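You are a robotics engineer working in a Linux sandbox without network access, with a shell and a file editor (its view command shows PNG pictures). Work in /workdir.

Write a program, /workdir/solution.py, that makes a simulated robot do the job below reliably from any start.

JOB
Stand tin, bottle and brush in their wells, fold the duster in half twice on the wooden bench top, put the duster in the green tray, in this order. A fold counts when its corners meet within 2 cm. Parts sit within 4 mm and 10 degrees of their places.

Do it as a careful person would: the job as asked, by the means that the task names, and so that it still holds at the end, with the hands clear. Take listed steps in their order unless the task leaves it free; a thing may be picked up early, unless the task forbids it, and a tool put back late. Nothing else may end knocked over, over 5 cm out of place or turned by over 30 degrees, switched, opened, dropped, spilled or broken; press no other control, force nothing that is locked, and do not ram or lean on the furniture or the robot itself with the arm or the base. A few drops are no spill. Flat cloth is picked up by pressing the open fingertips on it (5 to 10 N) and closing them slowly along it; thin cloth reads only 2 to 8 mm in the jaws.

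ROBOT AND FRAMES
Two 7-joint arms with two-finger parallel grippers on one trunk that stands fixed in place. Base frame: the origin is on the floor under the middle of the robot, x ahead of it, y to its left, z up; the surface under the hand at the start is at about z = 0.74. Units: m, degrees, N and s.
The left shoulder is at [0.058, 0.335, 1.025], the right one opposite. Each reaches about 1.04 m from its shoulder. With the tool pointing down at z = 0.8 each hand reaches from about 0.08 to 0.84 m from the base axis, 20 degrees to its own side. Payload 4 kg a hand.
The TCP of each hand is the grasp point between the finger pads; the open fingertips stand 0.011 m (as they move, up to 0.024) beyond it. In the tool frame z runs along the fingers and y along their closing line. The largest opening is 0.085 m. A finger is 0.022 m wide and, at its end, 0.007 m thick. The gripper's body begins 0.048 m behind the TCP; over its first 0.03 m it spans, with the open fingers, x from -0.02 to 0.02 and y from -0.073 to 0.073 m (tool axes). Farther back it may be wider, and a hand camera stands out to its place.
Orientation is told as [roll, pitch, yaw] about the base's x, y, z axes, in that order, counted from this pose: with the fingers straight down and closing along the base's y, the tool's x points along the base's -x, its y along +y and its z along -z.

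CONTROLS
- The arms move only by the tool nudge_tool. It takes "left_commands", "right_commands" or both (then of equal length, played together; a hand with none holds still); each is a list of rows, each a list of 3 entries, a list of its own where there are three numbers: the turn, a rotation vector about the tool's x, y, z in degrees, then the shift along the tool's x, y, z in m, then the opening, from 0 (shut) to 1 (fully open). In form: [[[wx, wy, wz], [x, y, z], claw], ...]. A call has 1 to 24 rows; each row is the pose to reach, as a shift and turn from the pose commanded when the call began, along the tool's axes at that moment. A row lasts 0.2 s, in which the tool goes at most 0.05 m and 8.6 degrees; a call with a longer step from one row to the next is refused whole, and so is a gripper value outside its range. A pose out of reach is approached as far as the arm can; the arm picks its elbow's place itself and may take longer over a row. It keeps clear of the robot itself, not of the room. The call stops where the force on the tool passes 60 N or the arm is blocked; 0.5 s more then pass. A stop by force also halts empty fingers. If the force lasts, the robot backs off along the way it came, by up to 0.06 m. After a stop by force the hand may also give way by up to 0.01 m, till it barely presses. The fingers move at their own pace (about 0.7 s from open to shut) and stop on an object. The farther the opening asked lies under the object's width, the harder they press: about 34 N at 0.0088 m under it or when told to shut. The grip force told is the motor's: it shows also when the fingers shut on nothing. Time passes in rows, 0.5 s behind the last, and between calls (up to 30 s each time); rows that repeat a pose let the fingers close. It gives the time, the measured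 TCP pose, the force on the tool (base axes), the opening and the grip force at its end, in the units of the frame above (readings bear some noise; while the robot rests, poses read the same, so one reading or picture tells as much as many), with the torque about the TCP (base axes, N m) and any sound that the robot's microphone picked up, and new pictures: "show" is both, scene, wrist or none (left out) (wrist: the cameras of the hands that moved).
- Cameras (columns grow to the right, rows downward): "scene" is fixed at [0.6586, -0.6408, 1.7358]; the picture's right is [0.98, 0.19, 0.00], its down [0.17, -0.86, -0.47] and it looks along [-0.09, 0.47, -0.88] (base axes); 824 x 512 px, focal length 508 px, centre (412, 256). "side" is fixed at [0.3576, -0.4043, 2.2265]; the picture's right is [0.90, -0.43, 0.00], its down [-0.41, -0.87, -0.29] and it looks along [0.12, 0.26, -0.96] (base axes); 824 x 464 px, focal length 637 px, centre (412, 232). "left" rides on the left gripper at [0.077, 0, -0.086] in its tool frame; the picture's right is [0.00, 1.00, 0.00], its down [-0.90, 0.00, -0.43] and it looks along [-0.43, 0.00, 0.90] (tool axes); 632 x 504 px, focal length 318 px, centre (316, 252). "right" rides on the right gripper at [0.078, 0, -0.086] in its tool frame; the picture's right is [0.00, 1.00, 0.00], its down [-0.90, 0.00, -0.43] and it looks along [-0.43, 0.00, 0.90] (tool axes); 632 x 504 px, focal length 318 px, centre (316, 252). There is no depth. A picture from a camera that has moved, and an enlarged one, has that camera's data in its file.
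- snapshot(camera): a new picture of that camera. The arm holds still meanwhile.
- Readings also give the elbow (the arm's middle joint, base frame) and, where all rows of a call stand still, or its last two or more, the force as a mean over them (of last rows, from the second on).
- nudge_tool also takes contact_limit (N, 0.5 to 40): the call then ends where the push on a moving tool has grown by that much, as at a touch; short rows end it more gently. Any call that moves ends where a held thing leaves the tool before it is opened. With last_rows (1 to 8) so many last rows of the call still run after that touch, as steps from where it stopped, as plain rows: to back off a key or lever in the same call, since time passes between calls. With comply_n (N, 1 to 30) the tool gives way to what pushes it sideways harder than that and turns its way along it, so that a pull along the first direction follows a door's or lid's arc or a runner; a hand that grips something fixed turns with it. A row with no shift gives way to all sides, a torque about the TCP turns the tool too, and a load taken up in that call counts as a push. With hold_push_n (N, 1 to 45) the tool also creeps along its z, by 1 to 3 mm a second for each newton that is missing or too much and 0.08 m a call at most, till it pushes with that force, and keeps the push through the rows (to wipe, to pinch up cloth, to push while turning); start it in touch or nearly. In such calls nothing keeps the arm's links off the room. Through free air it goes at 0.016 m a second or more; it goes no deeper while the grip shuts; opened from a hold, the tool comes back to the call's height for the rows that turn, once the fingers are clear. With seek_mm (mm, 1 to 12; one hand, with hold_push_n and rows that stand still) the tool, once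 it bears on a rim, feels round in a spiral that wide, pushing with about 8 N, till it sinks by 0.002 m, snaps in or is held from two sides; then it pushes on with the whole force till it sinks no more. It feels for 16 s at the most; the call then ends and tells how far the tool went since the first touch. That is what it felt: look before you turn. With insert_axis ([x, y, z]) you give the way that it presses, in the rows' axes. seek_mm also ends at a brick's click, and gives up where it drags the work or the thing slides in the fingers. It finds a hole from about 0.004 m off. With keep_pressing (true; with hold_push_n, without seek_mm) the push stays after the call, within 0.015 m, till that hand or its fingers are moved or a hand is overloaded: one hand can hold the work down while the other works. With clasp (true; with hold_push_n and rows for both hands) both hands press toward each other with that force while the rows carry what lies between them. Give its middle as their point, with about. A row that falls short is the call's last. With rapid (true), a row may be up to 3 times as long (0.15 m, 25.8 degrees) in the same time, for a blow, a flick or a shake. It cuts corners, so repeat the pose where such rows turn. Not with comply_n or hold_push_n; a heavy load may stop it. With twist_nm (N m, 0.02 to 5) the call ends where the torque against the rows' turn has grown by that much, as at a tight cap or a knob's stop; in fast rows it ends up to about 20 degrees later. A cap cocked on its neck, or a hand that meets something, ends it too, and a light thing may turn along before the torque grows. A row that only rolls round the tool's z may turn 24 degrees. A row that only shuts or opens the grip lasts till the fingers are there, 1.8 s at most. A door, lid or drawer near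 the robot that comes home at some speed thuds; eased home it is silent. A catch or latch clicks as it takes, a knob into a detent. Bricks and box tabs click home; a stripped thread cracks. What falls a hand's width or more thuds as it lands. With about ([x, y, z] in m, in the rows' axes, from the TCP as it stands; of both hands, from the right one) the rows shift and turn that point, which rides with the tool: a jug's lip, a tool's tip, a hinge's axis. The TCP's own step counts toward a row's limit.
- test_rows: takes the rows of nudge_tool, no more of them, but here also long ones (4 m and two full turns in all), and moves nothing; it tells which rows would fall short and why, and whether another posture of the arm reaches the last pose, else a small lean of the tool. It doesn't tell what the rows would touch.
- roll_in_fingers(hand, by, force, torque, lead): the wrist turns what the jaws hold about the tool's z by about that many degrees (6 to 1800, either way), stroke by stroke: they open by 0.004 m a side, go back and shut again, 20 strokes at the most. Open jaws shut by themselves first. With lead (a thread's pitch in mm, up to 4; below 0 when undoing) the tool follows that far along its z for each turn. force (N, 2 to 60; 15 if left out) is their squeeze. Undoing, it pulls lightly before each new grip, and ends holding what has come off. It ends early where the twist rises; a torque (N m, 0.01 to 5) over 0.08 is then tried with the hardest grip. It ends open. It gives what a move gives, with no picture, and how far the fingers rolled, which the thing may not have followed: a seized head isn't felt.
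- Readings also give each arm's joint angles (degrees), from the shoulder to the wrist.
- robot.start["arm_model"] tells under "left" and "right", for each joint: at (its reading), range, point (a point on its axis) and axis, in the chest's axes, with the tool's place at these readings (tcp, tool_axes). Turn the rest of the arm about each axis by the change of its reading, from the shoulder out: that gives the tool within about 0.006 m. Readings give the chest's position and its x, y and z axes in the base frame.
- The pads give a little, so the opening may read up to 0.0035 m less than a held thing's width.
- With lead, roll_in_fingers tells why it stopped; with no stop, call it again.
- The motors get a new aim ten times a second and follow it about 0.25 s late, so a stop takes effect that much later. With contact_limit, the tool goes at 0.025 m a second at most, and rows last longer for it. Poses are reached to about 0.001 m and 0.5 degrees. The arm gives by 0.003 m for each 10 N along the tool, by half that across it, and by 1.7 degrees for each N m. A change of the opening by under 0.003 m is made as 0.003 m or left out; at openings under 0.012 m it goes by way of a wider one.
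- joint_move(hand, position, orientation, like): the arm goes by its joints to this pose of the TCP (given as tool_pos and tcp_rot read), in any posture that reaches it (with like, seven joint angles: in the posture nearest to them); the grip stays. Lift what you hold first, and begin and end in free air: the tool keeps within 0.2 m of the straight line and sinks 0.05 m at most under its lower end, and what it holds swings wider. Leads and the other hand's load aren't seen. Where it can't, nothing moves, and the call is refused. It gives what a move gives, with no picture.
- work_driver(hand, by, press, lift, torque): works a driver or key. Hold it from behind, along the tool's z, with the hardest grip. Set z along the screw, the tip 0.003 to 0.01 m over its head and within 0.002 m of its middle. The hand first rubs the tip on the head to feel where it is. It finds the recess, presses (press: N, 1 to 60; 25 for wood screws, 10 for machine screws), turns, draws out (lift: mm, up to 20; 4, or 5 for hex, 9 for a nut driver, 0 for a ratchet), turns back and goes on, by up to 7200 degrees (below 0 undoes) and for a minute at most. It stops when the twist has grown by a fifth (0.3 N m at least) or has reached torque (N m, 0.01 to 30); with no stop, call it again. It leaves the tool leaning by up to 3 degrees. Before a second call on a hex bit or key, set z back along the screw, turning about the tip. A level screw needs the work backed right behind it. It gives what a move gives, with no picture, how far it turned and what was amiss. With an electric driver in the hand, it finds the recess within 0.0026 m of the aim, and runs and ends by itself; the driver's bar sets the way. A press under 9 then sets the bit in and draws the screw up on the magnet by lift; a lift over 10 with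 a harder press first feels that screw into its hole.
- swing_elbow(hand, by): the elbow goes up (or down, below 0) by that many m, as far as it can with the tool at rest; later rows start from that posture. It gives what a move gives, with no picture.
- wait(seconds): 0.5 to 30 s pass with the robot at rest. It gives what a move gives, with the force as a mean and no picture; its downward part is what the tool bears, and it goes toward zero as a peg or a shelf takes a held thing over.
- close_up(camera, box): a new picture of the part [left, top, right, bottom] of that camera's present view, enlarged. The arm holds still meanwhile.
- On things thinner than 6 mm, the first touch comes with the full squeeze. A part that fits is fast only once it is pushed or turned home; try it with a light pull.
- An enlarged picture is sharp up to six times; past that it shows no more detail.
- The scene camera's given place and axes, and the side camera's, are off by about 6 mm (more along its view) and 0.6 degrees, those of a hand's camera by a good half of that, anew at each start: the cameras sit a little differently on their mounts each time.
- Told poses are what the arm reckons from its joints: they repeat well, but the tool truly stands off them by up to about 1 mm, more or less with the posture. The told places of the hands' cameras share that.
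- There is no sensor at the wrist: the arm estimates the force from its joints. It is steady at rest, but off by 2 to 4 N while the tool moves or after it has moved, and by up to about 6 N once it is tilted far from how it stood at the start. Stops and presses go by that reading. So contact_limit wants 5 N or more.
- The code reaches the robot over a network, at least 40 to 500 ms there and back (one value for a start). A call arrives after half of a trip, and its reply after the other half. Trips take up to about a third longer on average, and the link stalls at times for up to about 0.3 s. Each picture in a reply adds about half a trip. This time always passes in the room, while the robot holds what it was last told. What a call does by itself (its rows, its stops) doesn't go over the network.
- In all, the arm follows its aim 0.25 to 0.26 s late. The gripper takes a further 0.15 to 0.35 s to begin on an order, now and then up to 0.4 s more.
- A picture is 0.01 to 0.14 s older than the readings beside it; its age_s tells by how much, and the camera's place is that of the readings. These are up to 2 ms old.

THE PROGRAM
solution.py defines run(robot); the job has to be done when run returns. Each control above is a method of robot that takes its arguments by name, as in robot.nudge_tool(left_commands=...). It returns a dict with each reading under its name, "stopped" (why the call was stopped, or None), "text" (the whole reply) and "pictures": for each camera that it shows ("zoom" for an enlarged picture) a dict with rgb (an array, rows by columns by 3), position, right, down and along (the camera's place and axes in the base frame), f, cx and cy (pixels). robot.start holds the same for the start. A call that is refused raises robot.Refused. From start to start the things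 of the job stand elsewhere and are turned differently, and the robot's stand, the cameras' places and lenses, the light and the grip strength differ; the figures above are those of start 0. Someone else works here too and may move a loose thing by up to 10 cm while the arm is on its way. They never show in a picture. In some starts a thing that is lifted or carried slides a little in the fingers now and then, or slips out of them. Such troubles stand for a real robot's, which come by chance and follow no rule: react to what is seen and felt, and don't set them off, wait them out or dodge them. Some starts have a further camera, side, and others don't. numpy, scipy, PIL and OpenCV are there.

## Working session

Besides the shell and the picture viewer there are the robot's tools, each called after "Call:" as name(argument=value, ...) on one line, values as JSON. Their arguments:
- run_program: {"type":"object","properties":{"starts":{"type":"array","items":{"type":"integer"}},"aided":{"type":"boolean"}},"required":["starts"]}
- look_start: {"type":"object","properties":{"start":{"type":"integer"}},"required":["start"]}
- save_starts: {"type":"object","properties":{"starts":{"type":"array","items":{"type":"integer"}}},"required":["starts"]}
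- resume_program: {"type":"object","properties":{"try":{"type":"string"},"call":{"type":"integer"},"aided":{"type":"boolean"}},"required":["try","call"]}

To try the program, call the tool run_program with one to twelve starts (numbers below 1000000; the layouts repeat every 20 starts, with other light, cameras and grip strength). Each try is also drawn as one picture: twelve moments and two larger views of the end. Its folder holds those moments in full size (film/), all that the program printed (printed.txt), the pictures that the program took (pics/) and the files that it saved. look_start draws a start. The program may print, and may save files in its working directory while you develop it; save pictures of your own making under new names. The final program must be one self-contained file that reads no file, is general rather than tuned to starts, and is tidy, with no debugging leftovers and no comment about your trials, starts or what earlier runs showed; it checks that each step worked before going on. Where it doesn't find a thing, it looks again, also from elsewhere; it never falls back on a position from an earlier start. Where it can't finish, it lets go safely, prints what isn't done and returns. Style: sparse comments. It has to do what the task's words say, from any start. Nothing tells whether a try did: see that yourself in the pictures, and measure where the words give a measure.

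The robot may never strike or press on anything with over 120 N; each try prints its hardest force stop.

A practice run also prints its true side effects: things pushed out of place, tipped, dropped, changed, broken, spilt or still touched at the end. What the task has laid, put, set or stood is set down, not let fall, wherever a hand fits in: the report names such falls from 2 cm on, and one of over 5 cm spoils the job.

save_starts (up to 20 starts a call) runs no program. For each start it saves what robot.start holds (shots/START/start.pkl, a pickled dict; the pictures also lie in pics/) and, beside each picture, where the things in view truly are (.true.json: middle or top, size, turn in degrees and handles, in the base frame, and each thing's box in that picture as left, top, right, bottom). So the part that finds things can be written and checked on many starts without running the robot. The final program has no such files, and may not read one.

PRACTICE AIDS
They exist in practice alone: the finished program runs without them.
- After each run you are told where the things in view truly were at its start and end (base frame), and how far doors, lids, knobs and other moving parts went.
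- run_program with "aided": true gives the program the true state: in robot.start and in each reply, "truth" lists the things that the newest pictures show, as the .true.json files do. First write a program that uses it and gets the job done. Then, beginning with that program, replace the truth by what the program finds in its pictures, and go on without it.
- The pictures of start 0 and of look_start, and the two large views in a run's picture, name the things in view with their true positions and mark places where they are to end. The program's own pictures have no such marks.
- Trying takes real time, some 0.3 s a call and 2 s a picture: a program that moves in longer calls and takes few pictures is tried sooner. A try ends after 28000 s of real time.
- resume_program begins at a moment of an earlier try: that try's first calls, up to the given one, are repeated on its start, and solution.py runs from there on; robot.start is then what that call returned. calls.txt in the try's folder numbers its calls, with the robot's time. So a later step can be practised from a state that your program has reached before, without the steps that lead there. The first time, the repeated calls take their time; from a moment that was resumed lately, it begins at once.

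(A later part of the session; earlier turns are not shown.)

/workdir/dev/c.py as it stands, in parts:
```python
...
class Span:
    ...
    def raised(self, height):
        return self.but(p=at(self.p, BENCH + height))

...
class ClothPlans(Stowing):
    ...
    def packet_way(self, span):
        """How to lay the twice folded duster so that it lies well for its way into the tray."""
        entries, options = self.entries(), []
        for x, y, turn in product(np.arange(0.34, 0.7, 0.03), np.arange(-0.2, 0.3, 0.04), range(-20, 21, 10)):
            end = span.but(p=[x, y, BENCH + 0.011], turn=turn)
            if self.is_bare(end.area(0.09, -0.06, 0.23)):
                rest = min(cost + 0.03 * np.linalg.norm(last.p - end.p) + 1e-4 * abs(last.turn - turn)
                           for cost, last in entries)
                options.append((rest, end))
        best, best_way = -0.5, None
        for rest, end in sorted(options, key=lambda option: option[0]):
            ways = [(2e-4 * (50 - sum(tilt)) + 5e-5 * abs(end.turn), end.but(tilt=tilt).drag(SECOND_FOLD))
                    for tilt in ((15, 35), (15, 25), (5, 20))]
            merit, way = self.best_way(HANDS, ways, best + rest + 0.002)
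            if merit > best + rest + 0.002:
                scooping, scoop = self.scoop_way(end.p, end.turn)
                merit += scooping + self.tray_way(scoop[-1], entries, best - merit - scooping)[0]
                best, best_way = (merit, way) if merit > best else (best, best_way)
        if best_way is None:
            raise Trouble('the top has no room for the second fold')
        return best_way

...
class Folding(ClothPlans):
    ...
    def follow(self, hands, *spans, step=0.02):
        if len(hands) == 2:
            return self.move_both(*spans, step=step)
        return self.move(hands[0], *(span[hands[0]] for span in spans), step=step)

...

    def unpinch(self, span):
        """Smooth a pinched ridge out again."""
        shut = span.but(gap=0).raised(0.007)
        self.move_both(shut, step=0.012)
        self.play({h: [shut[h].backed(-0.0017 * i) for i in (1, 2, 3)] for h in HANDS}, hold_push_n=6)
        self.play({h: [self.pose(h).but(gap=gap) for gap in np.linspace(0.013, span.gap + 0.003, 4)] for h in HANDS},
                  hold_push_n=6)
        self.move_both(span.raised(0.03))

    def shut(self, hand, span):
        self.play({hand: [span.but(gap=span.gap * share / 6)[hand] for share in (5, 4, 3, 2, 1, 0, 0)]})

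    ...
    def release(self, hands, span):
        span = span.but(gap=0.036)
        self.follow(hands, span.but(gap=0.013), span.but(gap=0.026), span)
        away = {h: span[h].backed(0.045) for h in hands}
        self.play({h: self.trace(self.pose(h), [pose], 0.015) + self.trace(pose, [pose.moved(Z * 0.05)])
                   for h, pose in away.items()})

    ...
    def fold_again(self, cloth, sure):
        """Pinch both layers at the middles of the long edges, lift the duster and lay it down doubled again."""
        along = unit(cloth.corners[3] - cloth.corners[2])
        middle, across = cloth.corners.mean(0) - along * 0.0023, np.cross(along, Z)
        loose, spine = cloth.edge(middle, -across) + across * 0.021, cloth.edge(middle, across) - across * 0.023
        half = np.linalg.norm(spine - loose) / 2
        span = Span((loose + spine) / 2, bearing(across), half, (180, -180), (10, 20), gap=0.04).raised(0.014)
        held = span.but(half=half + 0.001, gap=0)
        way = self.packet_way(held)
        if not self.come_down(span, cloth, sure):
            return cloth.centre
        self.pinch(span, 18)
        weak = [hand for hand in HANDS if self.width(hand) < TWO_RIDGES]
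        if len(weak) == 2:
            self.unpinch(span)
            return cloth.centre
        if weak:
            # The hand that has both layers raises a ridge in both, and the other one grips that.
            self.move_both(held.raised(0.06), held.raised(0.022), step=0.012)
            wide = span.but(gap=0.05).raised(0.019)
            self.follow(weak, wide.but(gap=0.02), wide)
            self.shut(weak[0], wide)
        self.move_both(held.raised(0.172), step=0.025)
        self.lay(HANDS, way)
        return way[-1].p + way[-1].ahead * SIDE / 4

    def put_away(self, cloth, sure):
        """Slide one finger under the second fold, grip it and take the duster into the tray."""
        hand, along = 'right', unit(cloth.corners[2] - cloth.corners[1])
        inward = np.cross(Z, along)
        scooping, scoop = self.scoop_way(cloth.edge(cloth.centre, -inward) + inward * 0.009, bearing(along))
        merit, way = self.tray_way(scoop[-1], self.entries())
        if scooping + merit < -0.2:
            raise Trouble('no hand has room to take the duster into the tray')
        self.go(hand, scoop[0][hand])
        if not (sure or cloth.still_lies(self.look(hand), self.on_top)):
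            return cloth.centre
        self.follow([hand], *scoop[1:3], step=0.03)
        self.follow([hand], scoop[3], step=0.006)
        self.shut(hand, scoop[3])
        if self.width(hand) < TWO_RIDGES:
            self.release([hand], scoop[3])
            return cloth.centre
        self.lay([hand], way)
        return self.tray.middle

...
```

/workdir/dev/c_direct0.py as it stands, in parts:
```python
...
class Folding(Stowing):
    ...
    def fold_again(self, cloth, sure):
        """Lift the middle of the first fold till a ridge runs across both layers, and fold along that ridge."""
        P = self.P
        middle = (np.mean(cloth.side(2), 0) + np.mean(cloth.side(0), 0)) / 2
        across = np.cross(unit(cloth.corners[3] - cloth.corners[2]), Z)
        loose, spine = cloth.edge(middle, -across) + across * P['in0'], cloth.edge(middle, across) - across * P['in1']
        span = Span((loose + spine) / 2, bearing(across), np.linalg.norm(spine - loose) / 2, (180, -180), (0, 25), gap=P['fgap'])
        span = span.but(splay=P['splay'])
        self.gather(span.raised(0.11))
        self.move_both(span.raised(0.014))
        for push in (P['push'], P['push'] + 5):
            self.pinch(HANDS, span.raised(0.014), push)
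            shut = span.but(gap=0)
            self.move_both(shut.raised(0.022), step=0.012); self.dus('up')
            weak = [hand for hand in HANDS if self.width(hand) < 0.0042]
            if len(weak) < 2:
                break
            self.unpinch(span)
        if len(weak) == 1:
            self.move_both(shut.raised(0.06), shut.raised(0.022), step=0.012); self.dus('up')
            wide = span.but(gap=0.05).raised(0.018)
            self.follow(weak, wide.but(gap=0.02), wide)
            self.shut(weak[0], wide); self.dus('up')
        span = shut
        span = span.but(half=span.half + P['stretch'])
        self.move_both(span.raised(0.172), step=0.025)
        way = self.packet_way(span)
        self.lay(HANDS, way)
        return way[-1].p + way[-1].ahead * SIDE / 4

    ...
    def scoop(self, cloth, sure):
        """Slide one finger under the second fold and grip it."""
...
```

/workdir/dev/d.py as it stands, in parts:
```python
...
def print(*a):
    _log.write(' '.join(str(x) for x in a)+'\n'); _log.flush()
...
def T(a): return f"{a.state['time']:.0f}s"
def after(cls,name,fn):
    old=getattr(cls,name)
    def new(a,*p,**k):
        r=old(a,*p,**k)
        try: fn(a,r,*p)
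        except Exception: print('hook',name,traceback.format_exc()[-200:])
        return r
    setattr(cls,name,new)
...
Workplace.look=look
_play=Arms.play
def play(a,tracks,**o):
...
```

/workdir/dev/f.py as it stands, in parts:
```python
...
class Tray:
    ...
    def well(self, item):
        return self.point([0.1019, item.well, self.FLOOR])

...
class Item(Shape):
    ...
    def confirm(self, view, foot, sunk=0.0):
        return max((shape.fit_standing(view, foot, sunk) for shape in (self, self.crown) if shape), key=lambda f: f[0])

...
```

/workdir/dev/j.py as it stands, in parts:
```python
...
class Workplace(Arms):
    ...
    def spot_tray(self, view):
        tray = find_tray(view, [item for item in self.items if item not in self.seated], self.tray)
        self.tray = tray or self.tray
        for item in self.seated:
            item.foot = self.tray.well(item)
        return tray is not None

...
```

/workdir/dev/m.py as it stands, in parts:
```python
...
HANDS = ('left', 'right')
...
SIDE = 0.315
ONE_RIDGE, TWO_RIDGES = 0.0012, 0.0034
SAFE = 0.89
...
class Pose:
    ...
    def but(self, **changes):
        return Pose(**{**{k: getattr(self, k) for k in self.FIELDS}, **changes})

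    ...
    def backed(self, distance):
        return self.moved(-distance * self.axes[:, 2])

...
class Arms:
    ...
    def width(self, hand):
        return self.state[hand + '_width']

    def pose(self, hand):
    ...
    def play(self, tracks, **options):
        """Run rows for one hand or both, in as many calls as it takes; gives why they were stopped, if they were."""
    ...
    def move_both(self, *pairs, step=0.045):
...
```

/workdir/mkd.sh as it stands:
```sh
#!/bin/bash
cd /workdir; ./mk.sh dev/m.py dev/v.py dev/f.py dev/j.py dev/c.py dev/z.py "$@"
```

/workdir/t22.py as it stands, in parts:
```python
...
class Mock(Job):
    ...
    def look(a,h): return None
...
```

```bash
cd /workdir && for d in runs/039_start* runs/038_start* ; do echo == $d; grep -A4 'folds 1' $d/log.txt | grep -v '^--' | cut -c1-150; grep 'folds 2' $d/log.txt | cut -c1-150 | sed 's/.*folds 2//' ; done 2>/dev/null | head -150
```

```text
== runs/039_start200
118s seen [157.9 319.7] 0.98 yaw-0 folds 1 top4 0-3(-7 2 1) 1-2(-2 1 2) len 318 317
141s pinch w2.9/6.4 top33 0-3(-9 -2 2) 1-2(-2 1 2) len 281 284
152s shut w4.8/6.4 top37 0-3(-9 -2 2) 1-2(-1 -2 2) len 254 254
163s laid tilt[15. 35.] turn-10 w4.0/6.4 top29 MAX 16 0-3(-14 -4 1) 1-2(-7 -11 -2) 3-2(2 1 2)
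172s seen [165.6 166. ] 0.94 yaw-13 folds 2 top22 MAX 15 0-3(-13 -4 1) 1-2(-7 -11 -2) 3-2(1 1 2)
 top22 MAX 15 0-3(-13 -4 1) 1-2(-7 -11 -2) 3-2(1 1 2)
 top22 MAX 15 0-3(-13 -4 1) 1-2(-7 -11 -2) 3-2(1 1 2)
 intray [-3.3  0.3] 87 top24 MAX 12 0-3(-10 -6 1) 1-2(-2 -5 -1) 3-2(1 0 3)
== runs/039_start202
120s seen [159.1 320.1] 0.97 yaw-0 folds 1 top8 0-3(-7 2 1) 1-2(-2 1 1) len 318 317
142s pinch w3.6/4.4 top36 0-3(-7 1 1) 1-2(-2 1 1) len 280 280
150s laid tilt[ 5. 20.] turn0 w4.0/4.8 top29 MAX 20 0-3(-12 -4 1) 1-2(-5 -13 -1) 3-2(6 3 3)
158s seen [160.1 162.2] 0.97 yaw-4 folds 2 top23 MAX 20 0-3(-11 -2 1) 1-2(-7 -13 -1) 3-2(5 2 3)
166s seen [161.5 162.3] 0.97 yaw-3 folds 2 top23 MAX 20 0-3(-11 -2 1) 1-2(-7 -13 -1) 3-2(5 2 3)
 top23 MAX 20 0-3(-11 -2 1) 1-2(-7 -13 -1) 3-2(5 2 3)
 top23 MAX 20 0-3(-11 -2 1) 1-2(-7 -13 -1) 3-2(5 2 3)
 intray [-1.5 -1.6] 85 top20 MAX 10 0-3(-6 0 1) 1-2(-2 -6 -1) 3-2(5 0 3)
== runs/039_start205
== runs/039_start206
146s seen [157.4 317.8] 0.98 yaw1 folds 1 top3 0-3(-7 2 1) 1-2(-2 -1 2) len 318 315
172s pinch w2.5/2.5 top31 0-3(-18 -12 0) 1-2(-2 -1 2) len 284 295
183s UNPINCH w40.1/39.5 top17 0-3(-18 -13 0) 1-2(-3 2 1) len 299 314
189s seen [161.  315.6] 0.95 yaw-0 folds 1 top17 0-3(-18 -13 0) 1-2(-3 2 1) len 299 314
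202s MOVED
208s seen [159.8 315.3] 0.96 yaw-0 folds 1 top17 0-3(-18 -13 0) 1-2(-3 2 1) len 299 314
235s pinch w4.0/3.2 top32 0-3(-21 -16 0) 1-2(-1 -2 2) len 274 288
252s shut w4.0/2.5 top36 0-3(-20 -14 0) 1-2(-1 -1 2) len 244 258
261s laid tilt[15. 35.] turn-10 w4.0/2.5 top32 MAX 113 0-3(-105 -30 1) 1-2(-92 -36 0) 3-2(15 1 0)
270s seen [188.8 206.1] 0.76 yaw-12 folds None top30 MAX 114 0-3(-105 -29 2) 1-2(-91 -36 0) 3-2(16 2 0)
== runs/039_start210
169s seen [159.4 320.7] 0.98 yaw-0 folds 1 top9 0-3(-8 2 1) 1-2(-3 0 2) len 319 317
194s pinch w3.5/4.3 top36 0-3(-7 2 1) 1-2(-1 0 2) len 282 280
202s laid tilt[15. 35.] turn-20 w3.5/4.3 top28 MAX 14 0-3(-9 1 1) 1-2(-7 -8 -1) 3-2(4 0 3)
214s seen [161.8 162.7] 0.96 yaw-21 folds 2 top15 MAX 13 0-3(-8 1 1) 1-2(-6 -8 -1) 3-2(4 0 3)
221s seen [161.6 162.7] 0.96 yaw-21 folds 2 top15 MAX 13 0-3(-8 1 1) 1-2(-6 -8 -1) 3-2(4 0 3)
 top15 MAX 13 0-3(-8 1 1) 1-2(-6 -8 -1) 3-2(4 0 3)
 top15 MAX 13 0-3(-8 1 1) 1-2(-6 -8 -1) 3-2(4 0 3)
 intray [-7.5  1.6] 95 top22 MAX 30 0-3(-28 -11 0) 1-2(-7 1 2) 3-2(5 13 0)
== runs/039_start213
143s seen [159.9 322.1] 0.97 yaw-0 folds 1 top13 0-3(-9 1 1) 1-2(-5 0 2) len 319 318
169s pinch w6.5/4.3 top34 0-3(-10 -1 2) 1-2(-3 0 2) len 281 282
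178s laid tilt[15. 35.] turn-10 w6.5/4.7 top24 MAX 12 0-3(-12 -2 1) 1-2(-4 -6 -1) 3-2(4 1 3)
187s seen [164. 162.] 0.96 yaw-10 folds 2 top23 MAX 12 0-3(-12 -1 1) 1-2(-5 -6 -1) 3-2(3 1 3)
198s seen [163.7 161.7] 0.96 yaw-10 folds 2 top23 MAX 12 0-3(-12 -1 1) 1-2(-5 -6 -1) 3-2(3 1 3)
 top23 MAX 12 0-3(-12 -1 1) 1-2(-5 -6 -1) 3-2(3 1 3)
 top23 MAX 12 0-3(-12 -1 1) 1-2(-5 -6 -1) 3-2(3 1 3)
 intray [3.7 2.8] 90 top25 MAX 16 0-3(-14 -7 0) 1-2(0 5 2) 3-2(0 5 -1)
== runs/039_start215
168s seen [158.3 321.2] 0.98 yaw0 folds 1 top11 0-3(-8 2 1) 1-2(-3 -1 2) len 319 316
196s pinch w2.9/5.6 top33 0-3(-7 1 1) 1-2(-2 -2 2) len 285 282
213s shut w4.0/5.2 top47 0-3(-7 1 1) 1-2(-2 -2 2) len 263 260
224s laid tilt[ 5. 20.] turn0 w4.0/5.6 top39 MAX 14 0-3(-11 -2 1) 1-2(-2 -7 -1) 3-2(7 3 3)
232s seen [162.2 163. ] 0.96 yaw-11 folds 2 top18 MAX 13 0-3(-11 -2 1) 1-2(-2 -6 -1) 3-2(7 3 3)
 top18 MAX 13 0-3(-11 -2 1) 1-2(-2 -6 -1) 3-2(7 3 3)
 intray [-4.2  3.3] 88 top20 MAX 9 0-3(-7 -5 1) 1-2(0 -5 -1) 3-2(6 1 3)
== runs/039_start216
139s seen [157.8 320. ] 0.98 yaw0 folds 1 top4 0-3(-6 3 1) 1-2(-2 1 1) len 319 317
165s pinch w4.2/6.8 top35 0-3(-6 2 1) 1-2(-1 1 1) len 285 284
176s laid tilt[15. 35.] turn-20 w4.6/4.6 top28 MAX 15 0-3(-15 0 0) 1-2(-5 -7 -1) 3-2(5 -1 3)
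187s seen [163.9 164. ] 0.95 yaw-23 folds 2 top18 MAX 14 0-3(-14 0 0) 1-2(-4 -7 -1) 3-2(5 -1 3)
199s unwind right
 top18 MAX 14 0-3(-14 0 0) 1-2(-4 -7 -1) 3-2(5 -1 3)
 intray [-0.7  4.8] 88 top22 MAX 9 0-3(-9 -2 1) 1-2(-2 -5 -1) 3-2(4 -1 3)
== runs/039_start218
121s seen [158.7 319.8] 0.97 yaw0 folds 1 top10 0-3(-9 0 1) 1-2(-2 0 2) len 317 317
147s pinch w2.9/5.9 top32 0-3(-7 1 1) 1-2(-2 0 1) len 282 281
153s shut w4.3/5.9 top37 0-3(-7 1 1) 1-2(-1 0 2) len 259 258
162s laid tilt[15. 35.] turn-10 w4.3/5.9 top29 MAX 16 0-3(-12 -2 1) 1-2(-7 -9 -2) 3-2(5 0 2)
170s seen [161.3 164.8] 0.96 yaw-16 folds 2 top20 MAX 16 0-3(-13 -2 1) 1-2(-7 -9 -2) 3-2(6 0 2)
 top20 MAX 16 0-3(-13 -2 1) 1-2(-7 -9 -2) 3-2(6 0 2)
 top20 MAX 16 0-3(-13 -2 1) 1-2(-7 -9 -2) 3-2(6 0 2)
 intray [-3.6  6.7] 98 top24 MAX 79 0-3(-28 40 -1) 1-2(-2 10 3) 3-2(56 34 1)
== runs/039_start227
151s seen [159.9 321.1] 0.97 yaw-0 folds 1 top11 0-3(-9 1 1) 1-2(-1 0 2) len 318 317
175s pinch w3.6/4.0 top36 0-3(-8 0 1) 1-2(-1 0 2) len 278 278
185s laid tilt[15. 35.] turn-20 w4.0/4.0 top24 MAX 13 0-3(-12 -1 1) 1-2(-4 -6 -1) 3-2(6 1 3)
194s seen [163.2 163.5] 0.96 yaw-21 folds 2 top18 MAX 13 0-3(-11 1 1) 1-2(-4 -6 -1) 3-2(6 2 3)
206s shut w85.2/3.6 top18 MAX 12 0-3(-11 -1 1) 1-2(-4 -6 -1) 3-2(5 1 3)
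 top18 MAX 13 0-3(-11 1 1) 1-2(-4 -6 -1) 3-2(6 2 3)
 intray [-1.  1.] 86 top19 MAX 9 0-3(-6 -6 1) 1-2(1 -5 -1) 3-2(3 1 3)
== runs/039_start228
129s seen [159.4 319.7] 0.97 yaw-0 folds 1 top7 0-3(-8 2 1) 1-2(-2 0 2) len 319 317
157s pinch w2.3/4.7 top36 0-3(-11 -5 2) 1-2(-1 0 2) len 275 280
169s shut w2.3/4.7 top35 0-3(-12 -5 2) 1-2(-1 1 1) len 254 260
OFF 181s left 35 0 [410.  45. 774.] 150 [-1. 18.] [ 30  50 -22  92  33  61 -38] stopped in row 17 (left hand): the arm was blocked (arm near right han
OFF 181s right 36 1 [297. 102. 770.] -210 [35. 20.] [  33   99  -92  120  134  116 -172] stopped in row 17 (left hand): the arm was blocked (arm near 
 top25 MAX 16 0-3(-10 0 1) 1-2(-1 -12 -1) 3-2(8 0 3)
 top25 MAX 16 0-3(-10 0 1) 1-2(-1 -12 -1) 3-2(8 0 3)
 intray [ 3.7 -1.7] 94 top34 MAX 16 0-3(-14 7 0) 1-2(1 7 2) 3-2(4 5 -2)
== runs/039_start229
165s seen [159.  322.6] 0.97 yaw0 folds 1 top13 0-3(-8 1 0) 1-2(-4 1 2) len 318 318
193s pinch w3.1/3.7 top34 0-3(-12 -3 0) 1-2(-2 -1 2) len 279 281
200s shut w3.7/3.7 top39 0-3(-12 -3 0) 1-2(-2 -1 2) len 249 251
211s laid tilt[15. 35.] turn-30 w4.4/4.1 top32 MAX 25 0-3(-18 4 -4) 1-2(-7 -8 -1) 3-2(-6 4 3)
220s seen [178.1 163.9] 0.92 yaw-33 folds 2 top21 MAX 26 0-3(-17 4 -4) 1-2(-8 -8 -1) 3-2(-7 5 3)
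 top21 MAX 26 0-3(-17 4 -4) 1-2(-8 -8 -1) 3-2(-7 5 3)
 intray [-0.2 -1.1] 92 top26 MAX 22 0-3(-13 -10 -4) 1-2(-1 -6 -1) 3-2(-5 -3 3)
== runs/038_start112
== runs/038_start12
== runs/038_start32
== runs/038_start52
== runs/038_start72
== runs/038_start92
```

```bash
cd /workdir && python3 - <<'E'
import re
p='dev/c.py'; s=open(p).read()
old=s[s.index("    def unpinch(self, span):"):s.index("    def shut(self, hand, span):")]
new='''    def unpinch(self, span):
        """Let go of a pinched ridge and spread it flat with the fingertips."""
        ajar = span.but(gap=0.036).raised(0.012)
        self.move_both(span.but(gap=0).raised(0.014), ajar, step=0.012)
        self.play({h: [ajar[h].backed(-0.0017 * i) for i in (1, 2, 3)] for h in HANDS}, hold_push_n=6)
        self.play({h: [self.pose(h).but(gap=gap) for gap in np.linspace(0.046, 0.084, 4)] for h in HANDS}, hold_push_n=6)
        self.move_both(span.but(gap=0.084).raised(0.03))

'''
s=s.replace(old,new)
old=s[s.index("        if len(weak) == 2:"):s.index("        self.move_both(held.raised(0.172), step=0.025)")]
new='''        if len(weak) == 1:
            # The hand that has both layers raises a ridge in both, and the other one grips that.
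            self.move_both(held.raised(0.06), held.raised(0.022), step=0.012)
            wide = span.but(gap=0.05).raised(0.019)
            self.follow(weak, wide.but(gap=0.02), wide)
            self.shut(weak[0], wide)
        if self.width('right') < TWO_RIDGES or self.width('left') < ONE_RIDGE:
            self.unpinch(span)
            return cloth.centre
'''
s=s.replace(old,new)
s=s.replace("""        if self.width(hand) < TWO_RIDGES:
            self.release([hand], scoop[3])""","""        if self.width(hand) < FOUR_LAYERS:
            self.release([hand], scoop[3])""")
s=s.replace("(2e-4 * (50 - sum(tilt))","(5e-4 * (50 - sum(tilt))")
open(p,'w').write(s)
p='dev/m.py'; s=open(p).read()
s=s.replace("ONE_RIDGE, TWO_RIDGES = 0.0012, 0.0034","ONE_RIDGE, TWO_RIDGES, FOUR_LAYERS = 0.0012, 0.0034, 0.0028")
open(p,'w').write(s)
E
./mkd.sh && time python3 t19.py 2>&1 | cut -c1-200; cat t22.py | head -60
```

```text
0 2 at [550.  80.] -10 [15. 35.] room 11 | scoop 40.0 | drawn -88 32.0 far 67 room 23 m -0.015 1.2s
1 -12 at [400.  80.] -20 [15. 35.] room 11 | scoop 40.0 | drawn -102 32.0 far 67 room 28 m -0.016 1.2s
2 175 at [400.  80.] -20 [15. 35.] room 11 | scoop 40.0 | drawn -95 32.0 far 67 room 22 m -0.018 1.7s
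3 -12 at [550.  80.] -10 [15. 35.] room 11 | scoop 40.0 | drawn -102 32.0 far 67 room 36 m -0.014 1.5s
4 -13 at [520.  40.] -20 [15. 35.] room 11 | scoop 40.0 | drawn -103 32.0 far 67 room 40 m -0.014 0.7s
5 -87 at [460. 200.] 0 [15. 35.] room 10 | scoop 40.0 | drawn -87 0.0 far 58 room 10 m -0.038 5.9s
6 81 at [460.  40.] -20 [15. 35.] room 11 | scoop 40.0 | drawn -9 8.0 far 67 room 39 m -0.045 3.6s
7 28 at [460.  40.] -20 [15. 35.] room 11 | scoop 40.0 | drawn -62 24.0 far 67 room 14 m -0.018 0.8s
8 33 at [400.  80.] -20 [15. 35.] room 11 | scoop 40.0 | drawn -57 16.0 far 67 room 27 m -0.028 3.2s
9 17 at [460.  40.] -20 [15. 35.] room 11 | scoop 40.0 | drawn -73 16.0 far 67 room 28 m -0.025 1.3s
10 -115 at [400.  80.] -20 [15. 35.] room 11 | scoop 40.0 | drawn -25 16.0 far 67 room 15 m -0.032 4.5s
11 -25 at [580. 160.] 0 [15. 35.] room 10 | scoop 40.0 | drawn -115 32.0 far 67 room 34 m -0.018 1.2s
12 -11 at [520.  40.] -20 [15. 35.] room 11 | scoop 40.0 | drawn -101 32.0 far 67 room 46 m -0.013 0.5s
13 78 at [460.  40.] -20 [15. 35.] room 11 | scoop 40.0 | drawn -12 8.0 far 67 room 39 m -0.048 4.0s
14 3 at [400.  80.] -20 [15. 35.] room 11 | scoop 40.0 | drawn -87 24.0 far 67 room 25 m -0.020 1.2s
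15 16 at [400.  80.] -20 [15. 35.] room 11 | scoop 40.0 | drawn -74 24.0 far 67 room 26 m -0.018 0.8s
16 -7 at [490.   0.] -20 [15. 35.] room 11 | scoop 40.0 | drawn -97 32.0 far 67 room 10 m -0.017 1.5s
17 -21 at [520.  40.] -20 [15. 35.] room 11 | scoop 40.0 | drawn -111 32.0 far 67 room 39 m -0.014 0.6s
18 150 at [550.  80.] -10 [15. 35.] room 11 | scoop 40.0 | drawn -120 32.0 far 67 room 28 m -0.031 3.0s
19 8 at [490.   0.] -20 [15. 35.] room 11 | scoop 40.0 | drawn -82 24.0 far 67 room 25 m -0.017 0.7s
from ld import *
import numpy as np
g=use('m.py','v.py','f.py','j.py','c.py','z.py'); globals().update(g)
np.set_printoptions(precision=1,suppress=True,linewidth=200)
def rect(c,size,yaw):
    cs=np.array([[-1,1,0],[-1,-1,0],[1,-1,0],[1,1,0],[-1,1,0]])*np.r_[size,0]/2@spin(Z*yaw).T+at(c,BENCH+.002)
    return Cloth(np.concatenate([np.linspace(cs[i],cs[i+1],200) for i in range(4)]),BENCH+.002,True)
class Mock(Job):
    def pose(a,h): return a.P[h].but(gap=a.gap[h])
    def play(a,tracks,**o):
        for h,rows in tracks.items():
            last=a.P[h]
            for r in rows:
                assert np.linalg.norm(r.p-last.p)<0.05,(h,r.p,last.p)
                assert np.degrees(Rotation.from_matrix(last.axes.T@r.axes).magnitude())<8.6
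                if not within_reach(h,r): a.bad+=1
                last=r
            a.P[h]=rows[-1]; a.gap[h]=rows[-1].gap; a.state[h+'_width']=max(rows[-1].gap,a.w[h]); a.rows+=len(rows)/len(tracks)
    def look(a,h): return None
    def unwind(a,h): print('unwind')
for s in range(20):
    T=things(s); a=Mock(R(s)); b=np.array(T['wooden bench top']['top'][:2]); a.low,a.high=b-TOP_SIZE/2,b+TOP_SIZE/2
    t=T['green tray']; a.tray=Tray(*t['centre'][:2],t['yaw']); a.bad=a.rows=0
    a.P={h:a.parked(h) for h in HANDS}; a.w=dict(left=0.003 if s%2 else 0.004,right=0.004)
    it=a.items[1]; it.axis=heading(s*37); it.foot=a.station(0.1)+Z*it.radius; a.take=lambda g,y:(a.go(g.hand,g.pose(it.foot,y)),True)[1]; a.holds=lambda g:True; a.locate=lambda *p:0
    for h in HANDS: a.state[h+'_joint angles']=[0,5,0,100,0,75,0]
    a.move_lying(it); out=[a.bad]; a.bad=0
    for it in a.items: it.foot=a.tray.well(it); it.axis=Z
    c=a.fold_once(rect(T['duster']['centre'],(.315,.315),7),True); out.append(a.bad); a.bad=0
    cl=rect(c,(.159,.32),0); way=a.packet_way; keep={}
    def pw(sp): keep['w']=way(sp); return keep['w']
    a.packet_way=pw; c=a.fold_again(cl,True); out.append(a.bad); a.bad=0
    cl=rect(c,(.16,.163),keep['w'][-1].turn); a.put_away(cl,True); out.append(a.bad)
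    a.put_down(); print(s,out,a.rows,cl.folds,a.in_tray(rect(a.tray.middle,(.16,.16),a.tray.yaw)),end=' | ')
for s in (0,3,5,12):
    a=Job(R(s)); T=things(s); b=np.array(T['wooden bench top']['top'][:2]); a.low,a.high=b-TOP_SIZE/2,b+TOP_SIZE/2
    pic=a.state['pictures']['left']; v=View(pic,camera_mount(pic,a.pose('left'),a.width('left'))); v=View(pic,camera_mount(pic,a.pose('left'),a.width('left')),white_balance(v))
    C=np.array(T['duster']['own_corners']); o=np.concatenate([np.linspace(C[i],C[(i+1)%4],250) for i in range(4)])
    print([bool(Cloth(o+d,BENCH,True).still_lies(v,a.on_top)) for d in (0*X,X*.008,X*.02,-X*.02,Y*.02,-Y*.02,X*.06)])
real	0m41.501s
user	0m41.521s
sys	0m0.104s
```

```bash
cd /workdir && python3 - <<'E'
p='dev/d.py'; s=open(p).read()
s=s.replace("_play=Arms.play","""def fin(a,r):
    hand=min(HANDS,key=a.is_parked); v=a.look(hand); ok=a.spot_tray(v); out=[]
    for it in a.items:
        w=a.tray.well(it); sc,foot,_=it.confirm(v,w,Tray.DECK-Tray.FLOOR); out.append('%.2f/%.1f'%(sc,1000*np.linalg.norm(foot-w)))
    print(T(a),'final',ok,*out)
after(Folding,'duster',fin)
_play=Arms.play""",1)
open(p,'w').write(s)
E
./mkd.sh dev/d.py && python3 t22.py 2>&1 | tail -8 | cut -c1-900
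```

```text
0 [0, 0, 0, 0] 323.0 2 True | 1 [0, 0, 0, 0] 325.0 2 True | 2 [0, 0, 0, 0] 306.0 2 True | 3 [0, 0, 0, 0] 335.0 2 True | 4 [0, 0, 0, 0] 327.0 2 True | 5 [0, 0, 0, 0] 340.0 2 True | 6 [0, 0, 0, 0] 321.0 2 True | 7 [0, 0, 0, 0] 329.0 2 True | 8 [0, 0, 0, 0] 322.0 2 True | 9 [0, 0, 0, 0] 342.0 2 True | 10 [0, 0, 0, 0] 319.0 2 True | 11 [0, 0, 0, 0] 339.0 2 True | 12 [0, 0, 0, 0] 318.0 2 True | 13 [0, 0, 0, 0] 340.0 2 True | 14 [0, 0, 0, 0] 324.0 2 True | 15 [0, 0, 0, 0] 303.0 2 True | 16 [0, 0, 0, 0] 318.0 2 True | 17 [0, 0, 0, 0] 333.0 2 True | 18 [0, 0, 0, 0] 338.0 2 True | 19 [0, 0, 0, 0] 337.0 2 True | [True, True, False, False, False, False, False]
[True, True, False, False, False, False, False]
[True, True, False, False, False, False, False]
[True, True, False, False, False, False, False]
```

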